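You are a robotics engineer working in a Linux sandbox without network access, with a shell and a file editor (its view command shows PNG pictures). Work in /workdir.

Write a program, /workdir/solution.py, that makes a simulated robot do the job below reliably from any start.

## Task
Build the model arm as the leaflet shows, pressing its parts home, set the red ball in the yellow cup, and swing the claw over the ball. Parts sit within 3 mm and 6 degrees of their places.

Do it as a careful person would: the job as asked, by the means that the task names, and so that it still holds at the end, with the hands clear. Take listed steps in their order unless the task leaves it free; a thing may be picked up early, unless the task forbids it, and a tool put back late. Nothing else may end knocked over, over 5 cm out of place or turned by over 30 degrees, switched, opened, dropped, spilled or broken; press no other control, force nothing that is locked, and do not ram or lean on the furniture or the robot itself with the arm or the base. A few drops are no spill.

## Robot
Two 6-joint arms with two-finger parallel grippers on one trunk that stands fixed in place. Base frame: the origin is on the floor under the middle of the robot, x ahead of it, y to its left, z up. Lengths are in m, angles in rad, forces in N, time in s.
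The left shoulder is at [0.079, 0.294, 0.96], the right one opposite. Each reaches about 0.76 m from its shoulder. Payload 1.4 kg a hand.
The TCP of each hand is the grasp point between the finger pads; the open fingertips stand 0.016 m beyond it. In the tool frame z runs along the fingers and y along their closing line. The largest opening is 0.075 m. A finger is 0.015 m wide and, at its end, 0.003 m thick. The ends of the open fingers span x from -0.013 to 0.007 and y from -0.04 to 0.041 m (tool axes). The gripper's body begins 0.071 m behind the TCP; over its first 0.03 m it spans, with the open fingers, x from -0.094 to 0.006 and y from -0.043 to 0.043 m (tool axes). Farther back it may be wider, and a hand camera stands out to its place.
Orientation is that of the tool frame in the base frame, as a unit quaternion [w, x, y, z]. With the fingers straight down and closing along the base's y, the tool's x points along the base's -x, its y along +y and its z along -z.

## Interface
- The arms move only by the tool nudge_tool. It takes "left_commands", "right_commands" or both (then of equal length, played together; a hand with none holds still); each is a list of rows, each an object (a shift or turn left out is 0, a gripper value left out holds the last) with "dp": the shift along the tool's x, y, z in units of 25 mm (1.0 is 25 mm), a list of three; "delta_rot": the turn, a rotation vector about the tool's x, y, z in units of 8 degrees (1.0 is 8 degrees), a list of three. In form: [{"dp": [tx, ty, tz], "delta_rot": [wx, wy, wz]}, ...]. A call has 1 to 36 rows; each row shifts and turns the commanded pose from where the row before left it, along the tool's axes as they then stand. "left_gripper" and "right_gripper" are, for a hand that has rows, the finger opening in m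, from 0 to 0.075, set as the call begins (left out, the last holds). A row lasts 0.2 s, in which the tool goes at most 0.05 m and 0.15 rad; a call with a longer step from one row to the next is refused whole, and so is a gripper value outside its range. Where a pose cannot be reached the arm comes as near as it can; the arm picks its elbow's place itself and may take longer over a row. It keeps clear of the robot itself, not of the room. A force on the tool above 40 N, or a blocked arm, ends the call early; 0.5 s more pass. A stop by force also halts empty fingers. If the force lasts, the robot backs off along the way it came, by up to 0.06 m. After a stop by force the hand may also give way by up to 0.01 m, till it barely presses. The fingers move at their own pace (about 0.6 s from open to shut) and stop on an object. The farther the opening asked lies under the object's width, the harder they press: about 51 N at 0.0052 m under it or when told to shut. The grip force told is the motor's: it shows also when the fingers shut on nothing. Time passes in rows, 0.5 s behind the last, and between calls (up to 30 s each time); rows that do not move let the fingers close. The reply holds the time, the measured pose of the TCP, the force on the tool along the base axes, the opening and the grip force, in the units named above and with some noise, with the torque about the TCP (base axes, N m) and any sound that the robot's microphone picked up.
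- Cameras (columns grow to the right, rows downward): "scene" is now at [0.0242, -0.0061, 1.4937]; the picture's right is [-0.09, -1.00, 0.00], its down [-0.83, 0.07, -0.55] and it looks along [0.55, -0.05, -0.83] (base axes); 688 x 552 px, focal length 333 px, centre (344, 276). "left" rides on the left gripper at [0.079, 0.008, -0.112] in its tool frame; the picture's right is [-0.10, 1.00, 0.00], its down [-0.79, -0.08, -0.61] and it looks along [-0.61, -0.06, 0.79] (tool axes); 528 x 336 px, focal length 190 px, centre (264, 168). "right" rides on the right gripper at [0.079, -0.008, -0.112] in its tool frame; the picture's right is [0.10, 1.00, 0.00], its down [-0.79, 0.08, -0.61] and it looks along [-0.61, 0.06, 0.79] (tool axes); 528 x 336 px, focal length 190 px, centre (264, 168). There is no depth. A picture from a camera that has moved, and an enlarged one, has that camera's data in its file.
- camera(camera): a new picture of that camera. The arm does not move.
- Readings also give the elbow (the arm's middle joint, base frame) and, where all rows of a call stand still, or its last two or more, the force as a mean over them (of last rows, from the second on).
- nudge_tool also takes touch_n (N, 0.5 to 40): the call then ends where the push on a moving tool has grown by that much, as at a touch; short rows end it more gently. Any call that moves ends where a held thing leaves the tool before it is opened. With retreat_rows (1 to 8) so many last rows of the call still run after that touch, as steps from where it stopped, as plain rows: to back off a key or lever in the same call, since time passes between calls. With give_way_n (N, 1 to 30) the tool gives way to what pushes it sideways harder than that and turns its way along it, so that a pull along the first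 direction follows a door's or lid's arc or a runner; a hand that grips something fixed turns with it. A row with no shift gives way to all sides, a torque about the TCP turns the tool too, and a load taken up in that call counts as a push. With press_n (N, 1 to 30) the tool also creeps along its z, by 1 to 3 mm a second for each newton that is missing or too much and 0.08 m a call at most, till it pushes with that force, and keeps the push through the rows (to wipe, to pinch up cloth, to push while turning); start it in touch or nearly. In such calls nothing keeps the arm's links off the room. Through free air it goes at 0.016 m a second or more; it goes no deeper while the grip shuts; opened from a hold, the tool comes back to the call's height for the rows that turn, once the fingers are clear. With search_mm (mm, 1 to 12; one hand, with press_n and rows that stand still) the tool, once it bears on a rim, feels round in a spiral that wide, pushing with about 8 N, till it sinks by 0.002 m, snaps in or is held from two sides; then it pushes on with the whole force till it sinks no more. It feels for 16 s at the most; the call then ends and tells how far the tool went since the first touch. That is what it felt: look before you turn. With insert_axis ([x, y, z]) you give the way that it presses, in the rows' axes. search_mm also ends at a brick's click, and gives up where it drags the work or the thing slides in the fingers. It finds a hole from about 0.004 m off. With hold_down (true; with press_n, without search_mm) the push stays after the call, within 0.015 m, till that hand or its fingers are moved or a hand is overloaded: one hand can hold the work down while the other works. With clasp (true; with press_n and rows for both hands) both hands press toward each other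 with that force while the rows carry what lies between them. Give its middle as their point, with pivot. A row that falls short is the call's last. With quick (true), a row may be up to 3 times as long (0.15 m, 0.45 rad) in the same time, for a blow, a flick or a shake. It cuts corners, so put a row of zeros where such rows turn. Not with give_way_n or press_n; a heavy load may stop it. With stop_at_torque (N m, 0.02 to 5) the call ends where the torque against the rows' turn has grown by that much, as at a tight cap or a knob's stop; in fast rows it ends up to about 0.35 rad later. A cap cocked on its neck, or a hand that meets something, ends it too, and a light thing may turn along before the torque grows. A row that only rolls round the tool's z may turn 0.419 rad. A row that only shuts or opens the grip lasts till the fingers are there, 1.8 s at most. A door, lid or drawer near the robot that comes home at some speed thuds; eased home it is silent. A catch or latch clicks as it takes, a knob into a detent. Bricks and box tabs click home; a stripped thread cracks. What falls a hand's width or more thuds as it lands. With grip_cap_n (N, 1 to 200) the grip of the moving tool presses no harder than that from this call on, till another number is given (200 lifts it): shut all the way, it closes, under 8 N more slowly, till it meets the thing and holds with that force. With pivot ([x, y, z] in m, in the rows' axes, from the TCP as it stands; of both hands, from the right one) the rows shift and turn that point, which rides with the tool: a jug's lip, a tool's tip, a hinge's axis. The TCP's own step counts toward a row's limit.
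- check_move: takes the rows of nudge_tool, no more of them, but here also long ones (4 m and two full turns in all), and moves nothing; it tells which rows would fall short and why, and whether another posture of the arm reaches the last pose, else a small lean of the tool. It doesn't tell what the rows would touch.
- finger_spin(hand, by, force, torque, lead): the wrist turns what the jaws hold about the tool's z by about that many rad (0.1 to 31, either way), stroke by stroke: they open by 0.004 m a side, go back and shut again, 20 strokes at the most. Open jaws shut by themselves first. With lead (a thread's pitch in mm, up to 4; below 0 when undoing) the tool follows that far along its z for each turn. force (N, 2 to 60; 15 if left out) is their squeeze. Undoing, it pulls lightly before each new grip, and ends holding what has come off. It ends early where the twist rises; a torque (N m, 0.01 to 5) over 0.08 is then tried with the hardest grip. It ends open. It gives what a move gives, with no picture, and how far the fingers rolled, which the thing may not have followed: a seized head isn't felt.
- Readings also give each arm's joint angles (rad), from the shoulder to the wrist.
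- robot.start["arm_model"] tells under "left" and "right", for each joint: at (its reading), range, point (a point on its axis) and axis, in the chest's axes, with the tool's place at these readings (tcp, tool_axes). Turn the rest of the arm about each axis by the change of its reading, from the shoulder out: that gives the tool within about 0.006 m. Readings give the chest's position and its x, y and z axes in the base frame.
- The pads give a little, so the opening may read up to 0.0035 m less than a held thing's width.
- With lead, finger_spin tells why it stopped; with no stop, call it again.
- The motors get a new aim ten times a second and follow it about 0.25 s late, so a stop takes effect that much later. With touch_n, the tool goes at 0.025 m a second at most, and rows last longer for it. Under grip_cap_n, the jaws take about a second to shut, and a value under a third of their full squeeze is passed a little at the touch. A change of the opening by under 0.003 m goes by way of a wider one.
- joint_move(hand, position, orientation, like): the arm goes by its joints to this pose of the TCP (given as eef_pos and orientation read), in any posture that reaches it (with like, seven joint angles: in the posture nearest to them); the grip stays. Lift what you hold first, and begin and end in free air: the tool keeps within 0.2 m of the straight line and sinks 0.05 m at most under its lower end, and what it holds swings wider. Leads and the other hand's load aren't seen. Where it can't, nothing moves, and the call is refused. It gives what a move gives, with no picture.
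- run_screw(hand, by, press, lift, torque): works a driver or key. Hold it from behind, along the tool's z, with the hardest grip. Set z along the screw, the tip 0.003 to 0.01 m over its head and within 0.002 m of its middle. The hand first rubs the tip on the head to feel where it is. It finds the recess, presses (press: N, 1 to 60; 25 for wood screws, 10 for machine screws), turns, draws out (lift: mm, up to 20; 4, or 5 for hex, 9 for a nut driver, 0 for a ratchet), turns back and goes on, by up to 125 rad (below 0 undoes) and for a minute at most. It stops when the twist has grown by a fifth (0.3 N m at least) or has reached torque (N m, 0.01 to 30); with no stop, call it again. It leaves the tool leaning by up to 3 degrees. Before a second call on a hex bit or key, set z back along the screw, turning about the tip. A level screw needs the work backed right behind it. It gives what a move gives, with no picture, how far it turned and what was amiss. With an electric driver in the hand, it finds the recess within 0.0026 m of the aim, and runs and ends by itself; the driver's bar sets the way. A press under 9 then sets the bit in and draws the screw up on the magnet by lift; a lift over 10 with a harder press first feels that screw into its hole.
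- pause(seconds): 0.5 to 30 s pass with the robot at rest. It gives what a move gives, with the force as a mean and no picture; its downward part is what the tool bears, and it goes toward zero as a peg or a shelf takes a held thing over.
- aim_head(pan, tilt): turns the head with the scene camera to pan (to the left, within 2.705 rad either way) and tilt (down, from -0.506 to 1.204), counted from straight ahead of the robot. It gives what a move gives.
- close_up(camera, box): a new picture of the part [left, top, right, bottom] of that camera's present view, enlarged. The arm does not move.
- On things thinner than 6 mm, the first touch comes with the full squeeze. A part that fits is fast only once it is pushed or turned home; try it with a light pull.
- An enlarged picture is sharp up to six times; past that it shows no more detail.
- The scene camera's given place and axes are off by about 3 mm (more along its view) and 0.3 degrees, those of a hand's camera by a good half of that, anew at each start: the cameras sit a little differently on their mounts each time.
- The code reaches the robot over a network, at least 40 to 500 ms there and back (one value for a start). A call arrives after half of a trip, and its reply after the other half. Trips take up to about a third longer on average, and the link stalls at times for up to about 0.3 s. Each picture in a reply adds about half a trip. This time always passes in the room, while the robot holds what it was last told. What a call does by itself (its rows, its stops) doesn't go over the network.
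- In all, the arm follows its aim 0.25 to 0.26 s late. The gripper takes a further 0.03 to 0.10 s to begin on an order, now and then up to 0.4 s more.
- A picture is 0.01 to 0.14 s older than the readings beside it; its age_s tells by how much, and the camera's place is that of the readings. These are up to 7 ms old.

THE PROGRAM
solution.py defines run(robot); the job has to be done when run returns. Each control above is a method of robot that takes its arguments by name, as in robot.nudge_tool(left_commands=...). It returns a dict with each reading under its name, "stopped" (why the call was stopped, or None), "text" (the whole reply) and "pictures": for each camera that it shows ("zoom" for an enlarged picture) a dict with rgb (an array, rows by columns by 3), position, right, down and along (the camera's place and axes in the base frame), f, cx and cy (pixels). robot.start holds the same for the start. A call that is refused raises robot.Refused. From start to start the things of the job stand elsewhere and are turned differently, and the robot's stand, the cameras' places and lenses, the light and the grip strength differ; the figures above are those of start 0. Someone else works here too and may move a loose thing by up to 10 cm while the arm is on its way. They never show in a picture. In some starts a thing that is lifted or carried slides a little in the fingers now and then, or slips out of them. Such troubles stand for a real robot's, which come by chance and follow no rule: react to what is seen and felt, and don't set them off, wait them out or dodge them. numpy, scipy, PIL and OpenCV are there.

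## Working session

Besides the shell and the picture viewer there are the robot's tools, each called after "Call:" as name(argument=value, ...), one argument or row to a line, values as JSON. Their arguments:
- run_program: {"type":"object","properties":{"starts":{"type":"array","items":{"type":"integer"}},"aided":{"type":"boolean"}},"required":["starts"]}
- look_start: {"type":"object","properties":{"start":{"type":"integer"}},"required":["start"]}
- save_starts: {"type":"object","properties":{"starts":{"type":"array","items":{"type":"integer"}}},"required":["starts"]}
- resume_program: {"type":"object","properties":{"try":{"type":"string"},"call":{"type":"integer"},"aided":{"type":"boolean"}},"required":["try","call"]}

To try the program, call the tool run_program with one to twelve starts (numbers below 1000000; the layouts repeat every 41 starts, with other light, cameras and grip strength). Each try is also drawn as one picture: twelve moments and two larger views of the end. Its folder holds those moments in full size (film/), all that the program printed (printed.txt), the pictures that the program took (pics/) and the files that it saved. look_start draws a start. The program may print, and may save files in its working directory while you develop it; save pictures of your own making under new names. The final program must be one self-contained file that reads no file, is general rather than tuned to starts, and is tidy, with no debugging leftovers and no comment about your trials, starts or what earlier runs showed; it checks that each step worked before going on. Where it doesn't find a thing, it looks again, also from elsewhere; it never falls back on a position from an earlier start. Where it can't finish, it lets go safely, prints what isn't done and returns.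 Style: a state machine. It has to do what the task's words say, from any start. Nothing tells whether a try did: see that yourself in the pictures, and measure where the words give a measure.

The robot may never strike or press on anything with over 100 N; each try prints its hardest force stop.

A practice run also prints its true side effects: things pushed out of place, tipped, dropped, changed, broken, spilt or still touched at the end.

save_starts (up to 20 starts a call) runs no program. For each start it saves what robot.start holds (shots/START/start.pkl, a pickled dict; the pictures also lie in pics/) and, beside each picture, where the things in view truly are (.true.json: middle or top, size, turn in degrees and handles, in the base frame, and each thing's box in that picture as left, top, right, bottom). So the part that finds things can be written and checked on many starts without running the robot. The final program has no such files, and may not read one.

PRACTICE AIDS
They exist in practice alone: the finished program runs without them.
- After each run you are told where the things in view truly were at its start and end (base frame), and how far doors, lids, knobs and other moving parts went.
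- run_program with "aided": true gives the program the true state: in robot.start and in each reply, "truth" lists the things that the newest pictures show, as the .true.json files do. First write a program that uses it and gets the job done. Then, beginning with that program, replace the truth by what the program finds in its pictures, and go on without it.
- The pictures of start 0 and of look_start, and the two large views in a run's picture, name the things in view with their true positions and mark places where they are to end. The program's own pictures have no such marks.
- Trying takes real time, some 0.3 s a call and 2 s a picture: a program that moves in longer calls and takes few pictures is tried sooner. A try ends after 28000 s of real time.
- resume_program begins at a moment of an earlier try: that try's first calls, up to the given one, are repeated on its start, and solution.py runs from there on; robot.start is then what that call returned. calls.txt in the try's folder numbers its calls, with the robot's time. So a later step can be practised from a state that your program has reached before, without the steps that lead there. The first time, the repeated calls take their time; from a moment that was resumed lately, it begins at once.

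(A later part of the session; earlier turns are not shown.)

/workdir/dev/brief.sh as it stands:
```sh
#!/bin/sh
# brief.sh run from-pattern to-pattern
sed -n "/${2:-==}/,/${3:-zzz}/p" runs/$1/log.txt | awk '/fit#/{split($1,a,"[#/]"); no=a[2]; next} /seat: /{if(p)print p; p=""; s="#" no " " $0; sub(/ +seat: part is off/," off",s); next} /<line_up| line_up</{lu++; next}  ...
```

```bash
cd /workdir; for s in 5 1; do echo "#### $s"; W=200 dev/brief.sh 020_start$s | grep -v "INSPECT\|is in place\|^!!"; done
```

```text
#### 5
== 0 call 0 BEGIN  
== 0 call 3 SURVEY  
  (survey cpu 24s)
  world leaf(629,66,131) boar(444,178,33) ball(479,-404,26) cup(449,153,15) cont(478,328,20) boom(380,250,26) stru(512,146,47) oran(444,240,26) blue(510,240,20) gree(377,51,20) weig(460,78,10) weig(56
== 0 call 12 PICK cup R(449,153,5)t38/g58 c0.5 route 2.2
== 54 call 23 MOUNT cup R(441,-318,16)t38/g58 c0.6 route 0.6
#7 off [1.5 0.3 12.5 | 1.1 -1.2 0.0] swing 55.3 grip [0.6 2.3 -0.1 | 0.5 -0.6 0.0] lu4
 l0.0 [-1.5 0.4 6.5] l1.5 [-2.7 0.3 4.4] p2 [-2.6 0.1 0.1]SNAP
== 78 call 40 PICK blue L(510,240,5)t44/g45 c0.3 route 2.1
== 107 call 53 MOUNT blue L(391,-231,16)t44/g45 c0.2 route 0.2
#17 off [1.7 -3.0 17.5 | 0.6 -0.6 0.5] swing 55.6 grip [-0.6 1.7 -0.3 | 0.1 -1.4 -0.2] lu18
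 l0.0 [-1. 0.3 6.6] l1.5 [-1.2 0.2 6.5] l3.0 [-0.8 0.3 2.3] p2 [-0.7 -0.4 1.8]SNAP
== 152 call 86 PICK controller L(478,328,5)t20/g66 c0.0 route 0.9
== 174 call 97 MOUNT controller L(441,-84,16)t20/g58 c0.5 route 0.5
#26 off [0.7 -1.9 14.5 | -0.8 0.0 -0.0] swing 55.4 grip [-2.0 0.2 0.4 | 0.1 -0.2 0.2] lu14
 l0.0 [ 0.8 -1.7 10.6] l1.5 [ 1. -1.6 10.4] l3.0 [ 1.2 -0.8 10.4] l4.5 [ 0.6 -1.7 10.4]
    after#27 off [1.0 -1.5 10.9 | -0.5 0.2 -0.3] swing 55.5 grip [-1.9 0.2 0.4 | 0.2 -0.2 0.2]
#29 off [2.5 -2.0 18.3 | -0.5 -0.3 -0.4] swing 55.4 grip [-1.9 0.1 0.4 | 0.0 -0.1 0.3] lu5
 l0.0 [-0.5 0.4 8. ] l1.5 [-1.3 0.1 3.5] p2 [-0.1 0.6 1.5]SNAP
== 229 call 138 PICK orange L(444,240,5)t30/g45 c0.2 route 1.0
== 249 call 147 MOUNT orange L(441,-157,28)t29/g45 c0.1 route 0.1
#37 off [0.7 -0.9 12.8 | -0.1 0.7 -1.1] swing 55.3 grip [-0.0 1.7 -1.0 | 0.3 -1.2 -0.0] lu5
 l0.0 [-0. -0. 9.] l1.5 [0. 0.5 8.2] l3.0 [-0.1 -0.1 2.3] p2 [ 0.1 -0.6 1.1]SNAP
== 279 call 165 PICK strut L(512,155,5)t38/g38 c0.2 route 1.5
== 302 call 177 MOUNT strut L(441,-157,60)t38/g38 c0.1 route 0.1
#46 off [1.1 -0.8 15.8 | -0.6 -0.1 -0.4] swing 53.9 grip [-0.8 1.9 1.6 | 0.2 0.5 0.4] lu6
 l0.0 [-0.6 0.2 9.1] l1.5 [-0.6 -0.7 8.5] l3.0 [-0.4 -1.3 4.7] p2 [ 0.2 -1.4 0.6]SNAP
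  (choose cpu 20s)
== 330 call 197 PICK jaw R(589,-311,13)t31/g30 c0.5 route 14.0
  (choose cpu 10s)
== 380 call 212 STAGE jaw R(494,148,18)t31/g30 c0.2 route 11.3
 p1 [-0.8 1.1 -1.3]
== 407 call 222 PICK boom L(380,291,5)t38/g38 c1.6 route 4.3
== 437 call 234 MOUNT boom L(461,-172,135)t38/g38 c1.1 route 1.1
#61 off [0.3 -0.3 13.2 | -0.4 0.0 -1.2] swing 56.7 grip [-0.7 1.8 0.1 | 0.5 -0.0 -0.2] lu6
 l0.0 [-0.6 -1.1 3.1] p2 [-0.9 -0.2 2.1]SNAP
== 463 call 251 PICK weight R(460,78,5)t20/g48 c0.6 route 1.1
== 499 call 266 MOUNT weight R(420,-142,151)t21/g48 c0.1 route 0.1
#68 off [0.7 -0.9 32.6 | 0.4 -0.0 0.0] swing 55.1 grip [-0.6 2.4 -2.9 | 0.3 -0.4 0.0] lu1
 l0.0 [-0.6 0.6 27.2] l1.5 [-0.7 0.8 26.9] l3.0 [-0.7 0.3 26.7] l4.0 [-2.1 -0.8 17.8] p2 [-2.3 0.3 8.7] p2 [-2.1 -0.5 1.1] p2 [-2.7 0.7 0.9] p4 [-2.4 0.6 0.7]
== 526 call 283 PICK weight L(565,354,-0)t38/g48 c0.7 route 2.0
== 554 call 298 MOUNT weight L(421,-142,162)t38/g48 c0.1 route 0.1
#75 off [-0.1 0.4 19.3 | 0.2 -0.3 0.0] swing 55.2 grip [-0.8 1.9 0.7 | -0.1 0.3 0.1] lu1
 l0.0 [-1.3 0.1 11.9] p2 [-1.4 0.6 1. ] p2 [-1.3 0.2 0.8] p4 [-1.6 -0.6 -0.2]
== 575 call 311 PICK green R(377,51,5)t20/g45 c0.2 route 0.6
== 607 call 324 MOUNT green R(478,-182,151)t20/g45 c0.1 route 0.1
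#83 off [0.8 -0.0 15.6 | 0.1 -0.9 -0.4] swing 55.3 grip [-1.2 2.3 0.8 | 0.2 -0.1 0.3] lu5
 l0.0 [-0.7 0.4 7. ] l1.5 [-1.3 0.4 3.7] p2 [-1. 1. 1.9]SNAP
  (choose cpu 11s)
== 640 call 342 PICK jaw L(495,145,17)t12/g24 c0.8 route 9.5
== 680 call 357 HAND_OVER jaw L(393,70,160)t47/g18 c0.0 R(393,70,160)t69/g42 c0.0 route 7.5
== 723 call 378 MOUNT jaw R(580,-237,151)t30/g42 c1.6 route 1.6
#98 off [0.7 0.9 14.9 | 0.1 -0.0 0.0] swing 55.7 grip [-2.2 1.5 -0.6 | 0.8 0.1 -0.1] lu7
 l0.0 [ 0.2 -0.5 8.5] l1.5 [ 0.3 -0.1 8.5] l3.0 [0.2 0.8 7.7] l4.5 [ 0.6 -0.7 7.7]
    after#99 off [0.2 0.5 9.2 | 0.6 -0.1 -0.1] swing 55.7 grip [-2.1 1.5 -0.3 | -0.0 0.2 -0.1]
#101 off [0.2 -1.0 14.1 | -0.5 0.6 0.6] swing 55.7 grip [-2.2 1.5 -0.6 | 0.8 -0.2 -0.3] lu4
 l0.0 [ 0.1 -1.1 11.8] l1.5 [-0. -1. 8.5] l3.0 [-0.1 -0.4 8.3] l4.5 [-0.3 0.7 8. ]
    after#102 off [-0.2 0.2 9.1 | 0.3 0.5 0.5] swing 55.6 grip [-2.1 1.4 -0.3 | 0.1 0.1 -0.1]
#104 off [2.3 -0.6 16.6 | -0.8 0.2 0.1] swing 55.7 grip [-2.1 1.3 -0.6 | 0.9 0.3 0.2] lu5
 l0.0 [-0.1 -0. 7. ] l1.5 [-0. 0.5 7. ] l3.0 [-0.1 -0.1 6.9] l4.5 [-1.1 -0.7 -2.1] p2 [-0.8 -0.4 -1.9] p4 [-0.4 0. -2. ] p6 [-0.6 -0.1 -2.5]
== 790 call 429 PICK jaw L(323,-85,15)t9/g28L c3.0 route 10.2
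== 822 call 442 HAND_OVER jaw L(393,70,160)t32/g22 c0.0 R(393,70,160)t55/g42 c0.0 route 6.8
== 864 call 460 MOUNT jaw R(565,-260,151)t30/g42 c1.1 route 1.1
#119 off [0.4 0.4 15.3 | 0.1 -1.2 -0.8] swing 55.7 grip [2.1 -1.2 -0.8 | -2.2 -0.4 0.2] lu8
 l0.0 [ 0.4 1.1 12. ] l1.5 [-0.7 1.6 2.5] p2 [-0.2 0.3 -0.4] p2 [-0.2 0.6 0.4] p4 [ 0.4 -0.5 0.3] p6 [ 0.7 0. -1. ]
== 900 call 484 PICK ball R(479,-404,-0)t0/g70 c0.0 route 0.0
== 923 call 497 MOUNT ball R(441,-318,32)t1/g70 c0.0 route 0.0
#126 off [4.1 -0.2 11.5 | -0.2 -0.8 0.0] swing 55.4 grip [-3.2 1.9 -1.9 | 0.0 0.5 0.0] lu2
 l0.0 [-0.4 -0.2 3.7] l0.0 [-0.5 -0.2 3.6] l0.0 [-0.5 -0.1 3.6] l0.0 [-0.6 -0.1 3.5]
    after#127 off [-0.9 -0.4 4.2 | 0.0 0.5 -0.0] swing 55.4 grip [-2.7 2.1 -2.4 | 0.0 0.6 0.0]
#129 off [3.3 -0.4 10.0 | -0.3 -0.3 0.0] swing 55.4 grip [-3.1 1.9 -1.9 | 0.0 0.5 0.0] lu2
 l0.0 [-0.7 0. 2.5] l0.0 [-0.7 0.1 2.4] l0.0 [-0.7 0.1 2.3] l0.0 [-0.9 0.1 2.3]
>> capped at 520
>> calls 521, time 949, cpu 150
#### 1
== 0 call 0 BEGIN  
== 0 call 3 SURVEY  
  (survey cpu 36s)
  world leaf(679,-84,131) boar(494,29,33) ball(468,-570,26) cup(499,4,15) cont(529,179,20) boom(429,101,27) stru(371,69,42) oran(494,91,26) blue(566,17,20) weig(533,-216,6) weig(520,-83,11) jaw(423,-7
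== 0 call 12 PICK cup R(499,4,5)t30/g58 c0.4 route 1.6
== 55 call 25 MOUNT cup R(642,-432,16)t31/g58 c0.2 route 0.2
#6 off [1.8 -0.6 16.0 | -0.9 -0.7 -0.0] swing 55.1 grip [1.5 -1.2 1.0 | 0.1 -0.6 -0.1] lu3
 l0.0 [-1.6 0.8 4.8] p2 [-0.8 0.8 -1.5] p2 [-0.1 0.4 0.1]SNAP
== 77 call 40 PICK blue L(566,17,5)t30/g45 c0.6 route 4.6
== 107 call 55 STAGE blue L(495,-25,5)t30/g45 c0.2 route 3.4
 p1 [ 0.4 0.4 -1. ]
== 122 call 65 PICK blue R(496,-24,5)t10/g45 c0.1 route 0.3
== 151 call 79 MOUNT blue R(553,-479,16)t11/g45 c0.1 route 0.1
>> Trouble: the right arm was stopped: stopped in row 13 (right hand): the held thing left the tool; the commanded pose is now the measured one.
== 155 call 80 RECOVER  
== 159 call 82 SURVEY  
  (survey cpu 11s)
  world leaf(679,-84,131) boar(494,29,33) ball(468,-570,26) cont(529,179,20) boom(429,101,27) stru(371,69,42) oran(494,91,26) weig(531,-214,5) weig(520,-83,11) jaw(424,-73,15) gree(432,-235,20) blue(5
== 163 call 93 PICK blue R(571,-245,-0)t20/g45 c0.0 route 0.4
== 196 call 106 MOUNT blue R(553,-479,16)t19/g45 c0.0 route 0.0
#25 off [3.1 -0.7 16.5 | 0.4 -0.2 -0.5] swing 59.8 grip [0.8 -1.1 1.6 | -0.0 -0.2 0.2] lu3
 l0.0 [0.2 0.3 8.5] l1.5 [-0.3 0.5 7.5] l3.0 [-0.3 0.5 7.2] l4.5 [-1. -0.2 0.2] p2 [-0. 0.2 0.6]SNAP
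== 216 call 123 PICK controller L(529,179,5)t30/g66 c0.1 route 5.1
== 244 call 138 STAGE controller L(495,-25,5)t31/g66 c0.1 route 4.3
 p1 [-2.8 0.7 -1.1]
== 264 call 150 PICK controller R(493,-24,4)t10/g66 c0.1 route 1.2
== 292 call 164 MOUNT controller R(408,-424,16)t10/g58 c1.5 route 1.5
#40 off [2.0 -0.7 13.5 | -0.3 0.2 -0.1] swing 55.1 grip [1.1 -1.8 -2.0 | 0.2 -0.3 -0.3] lu2
 l0.0 [-0.8 0.5 6.8] l1.5 [-1.2 0.6 4.9] p2 [-0.2 0.2 -0.9]SNAP
== 312 call 178 PICK orange L(494,91,5)t0/g45 c0.1 route 3.8
== 344 call 195 STAGE orange L(495,50,5)t1/g45 c0.1 route 3.7
 p1 [-0.4 2.1 -0.8]
== 366 call 207 PICK orange R(495,53,4)t20/g45 c0.3 route 0.7
== 398 call 223 MOUNT orange R(482,-426,28)t20/g45 c0.1 route 0.1
#54 off [3.2 0.2 15.9 | -0.4 -0.7 -0.1] swing 54.8 grip [0.9 -1.1 0.6 | -0.3 -0.4 -0.1] lu2
 l0.0 [-0.2 0.4 8. ] l1.5 [-0.6 -0.5 6.5] l3.0 [-0.6 -0.5 4.4] p2 [-0.2 -0.6 -1.6]SNAP
== 419 call 237 PICK strut R(371,60,0)t10/g38 c0.1 route 0.3
== 440 call 249 MOUNT strut R(482,-427,60)t11/g38 c0.1 route 0.1
#62 off [1.8 -0.4 14.3 | -0.2 -0.6 -0.6] swing 54.4 grip [0.6 -1.2 1.5 | 0.1 -0.5 0.1] lu4
 l0.0 [-0.6 0.9 3.3] p2 [-0.2 -0.7 0.4]SNAP
== 460 call 264 PICK boom L(429,142,5)t0/g38 c0.2 route 4.3
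== 485 call 277 STAGE boom L(450,65,5)t0/g38 c0.2 route 4.0
 p1 [ 1.5 -0. -0.1]
== 502 call 288 PICK boom R(451,65,5)t20/g38 c0.6 route 1.0
== 530 call 302 MOUNT boom R(497,-407,135)t21/g38 c0.1 route 0.1
#76 off [0.8 -0.7 14.5 | -0.7 -0.7 0.9] swing 53.6 grip [-0.5 -1.2 1.1 | 0.0 -3.2 0.1] lu1
 l0.0 [-1.4 0.3 3.1] p2 [-0.1 -0.4 0.6]SNAP
== 548 call 313 PICK weight R(531,-214,-0)t10/g48 c0.5 route 0.8
== 567 call 322 MOUNT weight R(466,-447,151)t9/g48 c0.1 route 0.1
#83 off [-0.4 -1.1 32.0 | -0.5 -0.4 -0.0] swing 54.4 grip [-1.2 -1.3 1.3 | -0.1 0.3 -0.0] lu3
 l0.0 [-0.3 -0.1 23.3] p2 [-0.4 0. 11.5] p2 [-0.2 -0.2 3.1] p2 [-0.4 -0.2 -1.7] p2 [-0.5 -0.3 0.3] p4 [-0.2 -0.2 -0.3]
== 592 call 339 PICK weight R(520,-83,5)t10/g48 c0.6 route 0.7
>> Trouble: the weight is not where it was seen.
== 606 call 346 RECOVER  
== 610 call 348 SURVEY  
  (survey cpu 18s)
  world leaf(679,-84,131) boar(494,29,33) ball(468,-570,26) jaw(424,-73,15) gree(432,-235,20) jaw(493,-328,10) weig(520,-83,11) missing [] swing 53.9
== 617 call 359 PICK weight R(520,-83,5)t20/g48 c0.5 route 1.0
== 655 call 369 MOUNT weight R(466,-446,162)t20/g48 c0.2 route 0.2
#93 off [0.9 -0.3 25.1 | -0.4 -1.1 0.0] swing 54.4 grip [0.0 -1.5 5.1 | -0.2 -0.1 0.0] lu0
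 l0.0 [-0.8 0.8 8.1] p2 [-0.6 2.1 -2.9] p2 [-0.9 2.2 -3.1] p4 [-0.4 2.6 -3.1]
== 674 call 381 PICK green R(431,-235,5)t20/g75 c0.1 route 1.5
== 695 call 394 MOUNT green R(509,-391,151)t19/g75 c0.3 route 0.3
#102 off [0.9 -0.4 14.0 | 0.7 -0.2 0.6] swing 53.8 grip [-1.0 0.6 -0.8 | -0.2 0.6 -0.4] lu11
 l0.0 [-0. -0.3 6.6] l1.5 [-0.1 -0.4 2.5] p2 [-0.1 0. 0.1]SNAP
  (choose cpu 17s)
== 728 call 418 PICK jaw L(410,-91,18)t18/g24 c0.7 route 8.9
== 767 call 431 HAND_OVER jaw L(460,70,160)t30/g18 c0.0 R(460,70,160)t79/g42 c0.0 route 6.7
== 803 call 451 MOUNT jaw R(570,-292,151)t20/g42 c0.6 route 0.6
#116 off [-0.1 -1.2 12.5 | 0.0 -0.4 -0.6] swing 54.2 grip [-1.0 -0.8 -0.8 | -0.5 -1.0 0.1] lu4
 l0.0 [-0.2 -0.1 10.2] l1.5 [-0.5 -0.3 7.6] l3.0 [-0.5 -0. 7.2] l4.5 [-0.2 0.9 7. ]
    after#117 off [-0.5 0.1 8.8 | 0.4 0.1 -0.3] swing 54.4 grip [-1.2 -1.2 -1.0 | -0.8 -0.9 -0.4]
#118 off [0.9 0.0 17.2 | 0.5 -0.6 -0.4] swing 54.3 grip [-0.9 -0.8 -0.8 | -0.6 -0.7 -0.0] lu0
 l0.0 [ 0.6 -0.5 7.8] l1.5 [0.9 0.2 7.7] l3.0 [ 1.1 -0.2 7.4] l4.5 [ 1.4 -0.5 7.1]
    after#119 off [0.6 0.3 9.0 | 0.5 0.5 -0.3] swing 54.1 grip [-1.1 -1.2 -1.0 | -0.8 -0.8 -0.1]
#121 off [1.3 0.5 18.2 | -0.2 -0.4 0.0] swing 54.1 grip [-1.1 -1.2 -0.4 | 0.4 -0.9 -0.2] lu8
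 l0.0 [-0.4 0.3 9.5] l1.5 [-0.2 0. 7.3] l3.0 [-0.1 0. 7. ] l4.5 [-0.1 0.2 6.7]
    after#122 off [0.8 0.3 8.7 | 0.4 1.5 0.4] swing 54.2 grip [-1.2 -1.1 -0.9 | -0.8 -0.8 -0.2]
#124 off [-1.4 0.6 16.7 | 0.4 1.9 0.4] swing 54.2 grip [-1.1 -1.3 -1.1 | -0.9 -0.9 -0.0] lu3
 l0.0 [-0.2 -0.1 7.9] l1.5 [0.7 0.1 7.7] l3.0 [0.9 0.3 7.5] l4.5 [0.9 1.1 7. ]
    after#125 off [-0.7 0.2 8.9 | 0.3 2.3 -0.2] swing 54.3 grip [-1.1 -1.1 -0.9 | -0.9 -0.8 -0.1]
#128 off [0.8 1.0 15.3 | 0.9 0.9 -0.4] swing 54.0 grip [-1.0 -1.1 -0.9 | -0.9 -0.5 -0.2] lu4
 l0.0 [ 1.5 -0.8 7. ] l1.5 [ 1.5 -0.7 6.6] l3.0 [1.6 0. 6.3] p2 [ 2.4 -1.1 8.9] p4 [ 2.5 -0.6 6.3] p4 [ 2.6 -0. 6.1] p6 [ 3.2 -1.4 5.8]
>> capped at 520
>> calls 521, time 883, cpu 179
```

```bash
cd /workdir && ls && wc -l src/*.py
```

```text
__pycache__
bak
dev
mk.sh
pics
runs
shots
solution.py
src
start0
tab.py
tab2.py
    88 src/a_geometry.py
   189 src/b_shapes.py
   292 src/c_parts.py
   282 src/d_vision.py
    75 src/e_kinematics.py
   240 src/f_arm.py
    60 src/g_world.py
   284 src/h_survey.py
   218 src/i_plan.py
   382 src/j_skills.py
   298 src/k_routes.py
   152 src/l_job.py
  2560 total
```

```bash
cd /workdir && cat src/a_geometry.py src/c_parts.py
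```

```text
import contextlib
import copy
import enum
import itertools

import cv2
import numpy as np
from scipy.spatial import ConvexHull
from scipy.spatial.transform import Rotation

cv2.setNumThreads(1)

MM = 0.001
DEG = np.pi / 180
EX, EY, EZ = np.eye(3)


# ---------------------------------------------------------------------------------------------
# Poses
# ---------------------------------------------------------------------------------------------

def rot(vector):
    """Rotation matrix of a rotation vector."""
    return cv2.Rodrigues(np.asarray(vector, float))[0]


def rotvec(matrix):
    """Rotation vector of a rotation matrix."""
    skew = np.array([matrix[2, 1] - matrix[1, 2], matrix[0, 2] - matrix[2, 0],
                     matrix[1, 0] - matrix[0, 1]]) / 2
    sine, cosine = np.linalg.norm(skew), (np.trace(matrix) - 1) / 2
    if cosine < -0.99:
        return cv2.Rodrigues(np.ascontiguousarray(matrix))[0].ravel()
    return skew * np.arctan2(sine, cosine) / max(sine, 1e-12)


def pose(place=(0, 0, 0), turn=None):
    T = np.eye(4)
    T[:3, 3] = place
    if turn is not None:
        T[:3, :3] = turn
    return T


def flat_pose(x, y, z, yaw=0.0):
    return pose((x, y, z), rot(EZ * yaw))


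def inverse(T):
    return pose(-T[:3, :3].T @ T[:3, 3], T[:3, :3].T)


def apply(T, points):
    return np.asarray(points) @ T[:3, :3].T + T[:3, 3]


def shifted(T, by):
    return pose(by) @ T


def twist(step, centre):
    """The motion that shifts by step[:3] and turns by step[3:] about centre."""
    turn = rot(step[3:])
    return pose(centre - turn @ centre + step[:3], turn)


def gap(A, B):
    """Shift and turn, in base axes, that lead from pose A to pose B."""
    return np.r_[B[:3, 3] - A[:3, 3], rotvec(B[:3, :3] @ A[:3, :3].T)]


def between(A, B, share):
    step = gap(A, B) * share
    return pose(A[:3, 3] + step[:3], rot(step[3:]) @ A[:3, :3])


def unit(vectors):
    return vectors / np.maximum(np.linalg.norm(vectors, axis=-1, keepdims=True), 1e-12)


def norm(vector):
    return float(np.linalg.norm(vector))


def yaw_of(T):
    return np.arctan2(T[1, 0], T[0, 0])


# ---------------------------------------------------------------------------------------------
# The kit. Each part has its origin under the middle of its holes, and x along the boom.
# ---------------------------------------------------------------------------------------------

FLAT_VIEW = np.array([EY, EZ, EX]).T
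JAW_OUTSIDE = [(9, 14.6), (25.6, 8.1), (36.8, -9.6), (36.1, -31.4), (22.7, -50.6)]
JAW_INSIDE = [(9, 2.1), (19.4, -1.9), (26.2, -13.7), (27.4, -29.8), (18.6, -49)]


def motor(hub):
    shape = Shape()
    shape.box(-30, 30, -14, 14, 0, 15.3, "grey", 1.2)
    shape.box(-29, 29, -13.5, 13.5, 14.3, 32, "white", 3.7)
    shape.prism(ring(15, 18, 11.5), -15, 15, hub, 0.3, SIDE_VIEW)
    shape.side_marks([(15, 18)], 15, 3, "dot")
    shape.side_marks([(x, 6.8) for x in (-23, -15, -7)], 14)
    for x in (-11, 11) if hub == "orange" else ():
        shape.peg(x, 0, 32)
    return shape.done()


def controller():
    shape = Shape()
    shape.box(-24, 24, -38, 38, 0, 16.1, "grey", 1.2)
    shape.box(-24, 24, -38, 38, 16.1, 32, "white", 2.8)
    shape.mark(rectangle(-17.8, 17.8, 3.5, 29.7), 32, "grey")
    shape.mark(rectangle(-4.8, 4.8, -13.8, -4.2), 32, "orange")
    shape.mark(rectangle(-4.8, 4.8, -23.8, -18.9), 32, "grey")
    shape.mark([(8.8, -13.8), (16.9, -9), (8.8, -4.2)], 32, "silver")
    shape.mark([(-8.8, -4.2), (-16.9, -9), (-8.8, -13.8)], 32, "silver")
    return shape.done()


def strut():
    shape = Shape()
    shape.box(-24, 24, -12, 12, 0, 13, "grey", 1)
    shape.box(9, 41, -11, 11, 67.5, 75, "silver", 1)
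    shape.prism([(-21.5, 10), (0.3, 10), (36.7, 68), (14.7, 68)], -10, 10, "white", 0, SIDE_VIEW)
    shape.side_marks([(-4.1 + 5.05 * i, 20.2 + 8.1 * i) for i in range(6)], 10)
    shape.peg(17, 0, 75)
    shape.peg(33, 0, 75)
    return shape.done()


def boom():
    shape = Shape()
    shape.box(-66, 122, -10, 10, 0, 16, "white", 0.6)
    shape.box(122, 148, -22, 22, 0, 16, "orange", 0.8)
    shape.side_marks([(x, 8) for x in range(-58, 120, 10) if abs(x) > 13], 10)
    shape.peg(-50, 0, 16, 28)
    shape.peg(8.3, 0, 16)
    shape.peg(32.3, 0, 16)
    for x, y in itertools.product((129.3, 141.3), (-13, 13)):
        shape.peg(x, y, 16, radius=2.25)
    return shape.done()


def cup():
    shape = Shape()
    shape.prism(ring(0, 0, 20, 36), 0, 20, "yellow", 0.5)
    shape.mark(ring(0, 0, 15, 36), 20, "amber")
    return shape.done()


def weight():
    shape = Shape()
    shape.prism(ring(0, 0, 15, 36), 0, 11, "steel", 0.5)
    shape.mark(ring(0, 0, 4, 16), 11, "grey")
    return shape.done()


def jaw():
    shape = Shape()
    shape.box(-12, 12, -9, 9, 0, 16, "silver", 0.8)
    for x in (-6, 6):
        shape.mark(ring(x, 0, 2.8, 12), 0, "dot", side=-1)
    for i in range(4):
        shape.prism([JAW_OUTSIDE[i], JAW_INSIDE[i], JAW_INSIDE[i + 1], JAW_OUTSIDE[i + 1]], -6, 6,
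                    "silver", 0, FLAT_VIEW, (0, 2) if i < 3 else (0,))
    return shape.done()


def sphere(height, radius, colour):
    shape = Shape()
    shape.ball = radius * MM
    shape.solid([(0, 0, height)], unit(np.array([p for p in itertools.product((-1, -0.4, 0, 0.4, 1), repeat=3)
                                                 if np.abs(p).max() == 1])), radius, colour)
    return shape.done()


def base():
    shape = Shape(3)
    shape.hull(list(itertools.product((-140, 140), (-70, 70), (0, 2))), "black")
    shape.box(-150, 150, -80, 80, 2, 16, "slate", 1.5)
    for x, y in itertools.product(range(-140, 141, 10), (-74.5, 74.5)):
        shape.mark(ring(x, y, 2, 8), 16, "black")
    for x, y in ((-119, 24), (-119, -24), (8, -50), (48, -50)):
        shape.peg(x, y, 16)
    shape.peg(115.3, 0, 16, 7.6, 4.8)
    shape.prism(ring(-45, 0, 35.2, 36), 16, 22.5, "black")
    return shape.done()


def turntable():
    shape = Shape()
    shape.prism(ring(0, 0, 33, 48), -5.3, 0, "silver", 0.6)
    shape.peg(-16, 0, 0)
    shape.peg(16, 0, 0)
    shape.mark([(21, -6.5), (31.4, 0), (21, 6.5)], 0, "orange")
    return shape.done()


def board():
    """The parts board, with its origin on its floor."""
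    shape = Shape(4)
    shape.hull(list(itertools.product((-192, 192), (-97, 97), (-5, 0))), "beige")
    for side in (-1, 1):
        shape.prism(rectangle(-188, 188, side * 98.5 - 2, side * 98.5 + 2), -5, 2.7, "beige", 1.5, seams=(1, 3))
        shape.prism(rectangle(side * 193.2 - 2, side * 193.2 + 2, -93, 93), -5, 2.7, "beige", 1.5, seams=(0, 2))
    shape.box(139.2, 164.8, 13.8, 58.2, 0, 53, "beige", 0.6)
    for x, y in itertools.product((146, 158), (23, 49)):
        shape.peg(x, y, 53, radius=2.25)
    return shape.done()


def leaflet():
    """The leaflet, with its origin at the middle of its foot. Only its lowest pictures are matched."""
    shape = Shape(6)
    sheet = rot(EX * 61 * DEG)
    shape.prism(rectangle(-210, 210, 2, 130), -4, 0, "white", 0, sheet, seams=(2,))
    shape.hull(np.array(list(itertools.product((-210, 210), (130, 300), (-4, 0)))) @ sheet.T, "white")
    shape.mark(rectangle(105.6, 197, 23, 73), 0, "black", sheet)
    for left in (-201.6, 0):
        shape.mark(rectangle(left, left + 100.8, 9, 98), 0, "white", sheet)
    return shape.done()


def finger(*pieces):
    """The finger on the tool's +y side, with its pad in the plane y = 0, as hulls of cross sections."""
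    shape = Shape(3)
    for sections in pieces:
        shape.hull([(x, y, z) for z, back, front, thick in sections for x in (back, front) for y in (0, thick)],
                   "black")
    return shape.done()


def blocks(*boxes):
    shape = Shape()
    for box in boxes:
        shape.hull(list(itertools.product(box[:2], box[2:4], box[4:])), "black")
    return shape.done()


FINGER_SECTIONS = [(16, -4, 4.5, 3), (0, -13, 6, 6), (-22, -29, 7, 12), (-45, -55, 7, 20), (-59, -86, 7, 25),
                   (-71, -88, 7, 25)]
FINGER = finger(*zip(FINGER_SECTIONS, FINGER_SECTIONS[1:]))
FINGER_HULL = finger(FINGER_SECTIONS[:2] + FINGER_SECTIONS[-2:])
PALM = blocks((-94, 6, -48, 48, -92, -64), (-88, -14, -31, 31, -135, -92), (-80, -8, -36, 36, -205, -135))
LIMB = sphere(0, 45, "black")
CAMERA = blocks((-14, 80, -12, 12, -130, -116), (66, 100, -22, 22, -138, -104))


def gripper(T, opening, fingers=FINGER_HULL):
    """The bodies of a gripper; the last one is its camera."""
    return [Body("finger", fingers, T @ pose(EY * opening / 2)),
            Body("finger", fingers, T @ pose(-EY * opening / 2, np.diag([1.0, -1, 1]))),
            Body("palm", PALM, T), Body("camera", CAMERA, T)]


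class Grasp:
    """A pose of the tool in a part's frame. One that is already taken needs less margin than a planned one."""

    def __init__(self, T, width, cost, fits, taken=False):
        self.T, self.width, self.cost, self.fits, self.taken = T, width, cost, fits, taken


TILTS = (0, 10, -10, 20, -20, 30, -30, 38, -38, 44, -44, 50, -50, 60, -60)


def grasps(centre, across, width, depth, cost=0.0, down=-EZ, most=50, fits=True):
    """Grasps about one closing line, with the fingertips depth (mm) beyond its centre.

    Those that fit leave the part free to be pressed onto its pegs.
    """
    found = []
    for side, tilt in itertools.product((1, -1), (tilt for tilt in TILTS if abs(tilt) <= most)):
        y = side * unit(np.array(across, float))
        z = rot(y * tilt * DEG) @ down
        x = np.cross(y, z)
        tip = np.array(centre) + z * depth
        tip[2] = max(tip[2], 1.2 + 4.5 * abs(x[2])) if down[2] < 0 else tip[2]
        place = (tip - 16 * z + x) * MM
        found.append(Grasp(pose(place, np.array([x, y, z]).T), width * MM, cost + (tilt / 35) ** 2, fits))
    return found


def one_sided(found):
    """A round part has no need of the same grasps from its other side."""
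    return found[:len(found) // 2]


def from_below(centre, across, width, depth):
    """Grasps for a part that has fallen on its back."""
    return grasps(centre, across, width, depth, 1.5, EZ, 40, False)


def motor_grasps():
    return (grasps((-4, 0, 17), EY, 27, 12) + grasps((0, 0, 14), EX, 60, 9, 1.0)
            + grasps((-20, 0, 17), EY, 27, 9, 1.0, fits=False) + grasps((15, 0, 18), EY, 30, 9, 1.0)
            + from_below((-8, 0, 8), EY, 28, 7))


def jaw_grasps():
    found = grasps((0, -1, 9.5), EX, 24, 6, most=60)
    for side in (1, -1):
        for i in range(4):
            outside, inside = (np.array(edge[i:i + 2], float) for edge in (JAW_OUTSIDE, JAW_INSIDE))
            along = unit(outside[1] - outside[0] + inside[1] - inside[0])
            across = np.array([0, -along[1], along[0]])
            width = abs((outside.mean(0) - inside.mean(0)) @ across[1:])
            found += grasps((0, *(outside.mean(0) + inside.mean(0)) / 2), across, width, (6, 5.5, 4.5, 3.5)[i],
                            (1.0, 0.0, 0.3, 1.2)[i], side * EX, 50, False)
    return found


class Kind:
    """A sort of part: its shape, its grasps, the turns that leave it the same, and the ways it can rest.

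    It may be laid down in the first of these ways, as many as steady says.
    """

    def __init__(self, shape, holds=(), turns=1, ups=(EZ,), steady=1):
        self.shape, self.holds, self.steady = shape, holds, steady
        self.rests = [shape.resting(up) for up in ups]
        self.turns = [flat_pose(0, 0, 0, 2 * np.pi * i / turns) for i in range(turns)]
        self.outlines, self.pairs = {}, {}


FALLEN_MOTOR = [EZ, EY, -EY, (0.25, 0, 1), (-0.25, 0, 1), (0, 0.25, 1), (0, -0.25, 1), -EZ]
LYING_JAW = [(-1, -0.2, 0.01), (1, -0.2, 0.01), (0, -0.84, -0.55), (0, 0.86, 0.51)]
LEANING_JAW = [(side, y, z) for side in (-1, 1) for y, z in ((0.15, 0), (0, 0.4), (0, -0.4), (0.7, 0.3), (-0.6, -0.2))]
KINDS = {
    "base": Kind(base()), "turntable": Kind(turntable()), "leaflet": Kind(leaflet()), "board": Kind(board()),
    "ball": Kind(sphere(26, 26, "red"), one_sided(grasps((0, 0, 26), EY, 52, 11)), 18),
    "cup": Kind(cup(), one_sided(grasps((0, 0, 11), EY, 40, 8)) + one_sided(from_below((0, 0, 9), EY, 40, 6)),
                18, [EZ, -EZ, EX]),
    "controller": Kind(controller(), grasps((0, 0, 18), EX, 48, 13) + grasps((0, 21, 18), EX, 48, 11, 0.8)
                       + grasps((0, -21, 18), EX, 48, 11, 0.8) + from_below((0, 12, 10), EX, 48, 8),
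                       1, [EZ, -EZ, EX, -EX]),
    "boom": Kind(boom(), grasps((0, 0, 9), EY, 20, 6) + grasps((45, 0, 9), EY, 20, 6, fits=False)
                 + grasps((95, 0, 9), EY, 20, 6, 0.7, fits=False) + grasps((-32, 0, 9), EY, 20, 6, 1.2, fits=False),
                 1, [EZ, (0.06, 1, 0), (0.06, -1, 0)]),
    "strut": Kind(strut(), grasps((5, 0, 35), EY, 20, 12) + grasps((0, 0, 7.5), EX, 48, 5, 1.0)
                  + grasps((25, 0, 71), EX, 32, 5, 1.5, fits=False)
                  + grasps((25, 0, 70), EY, 22, 10, 0.5, fits=False), 1, [EZ, EY, -EY]),
    "orange": Kind(motor("orange"), motor_grasps(), 1, FALLEN_MOTOR[:-1]),
    "blue": Kind(motor("blue"), motor_grasps(), 1, FALLEN_MOTOR),
    "green": Kind(motor("green"), motor_grasps(), 1, FALLEN_MOTOR),
    "weight": Kind(weight(), one_sided(grasps((0, 0, 6), EY, 30, 4.5))
                   + one_sided(grasps((0, 0, 8), EY, 30, 3, 2.0)), 18, [EZ, EX]),
    "jaw": Kind(jaw(), jaw_grasps(), 1, LYING_JAW + LEANING_JAW, 2),
}
BOOM_PUSHES = grasps((85, 0, 9), EY, 20, 6) + grasps((100, 0, 9), EY, 20, 6)
STAND_SEATS = [flat_pose(152 * MM, 49 * MM, 53 * MM), flat_pose(152 * MM, 23 * MM, 53 * MM, np.pi)]


class Step:
    """A part's place in the model: the thing that carries it and its pose there (mm, degrees).

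    It goes down its pegs by travel, pressed with force at most. Some parts snap home, the others just sit.
    """

    def __init__(self, name, kind, parent, x, y, z, yaw=0, travel=10, force=14.0, snaps=True):
        self.name, self.kind, self.parent, self.force, self.snaps = name, kind, parent, force, snaps
        self.seat, self.travel = flat_pose(x * MM, y * MM, z * MM, yaw * DEG), travel * MM


TURNTABLE_AXIS = flat_pose(-45 * MM, 0, 27.8 * MM)
STEPS = [
    Step("cup", "cup", "base", 115.3, 0, 16, travel=9),
    Step("blue motor", "blue", "base", 28, -50, 16),
    Step("controller", "controller", "base", -119, 0, 16),
    Step("orange motor", "orange", "turntable", 0, 0, 0),
    Step("strut", "strut", "orange motor", 0, 0, 32),
    Step("boom", "boom", "strut", 25, 0, 75),
    Step("lower counterweight", "weight", "boom", -50, 0, 16.3, travel=27.7, force=4.0, snaps=False),
    Step("upper counterweight", "weight", "boom", -50, 0, 27.4, travel=16.6, force=4.0, snaps=False),
    Step("green motor", "green", "boom", 20.3, 0, 16),
    Step("left jaw", "jaw", "boom", 135.3, 13, 16, force=6.0, snaps=False),
    Step("right jaw", "jaw", "boom", 135.3, -13, 16, 180, force=6.0, snaps=False),
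    Step("ball", "ball", "cup", 0, 0, 15.2, travel=5, force=0.0, snaps=False),
]
```

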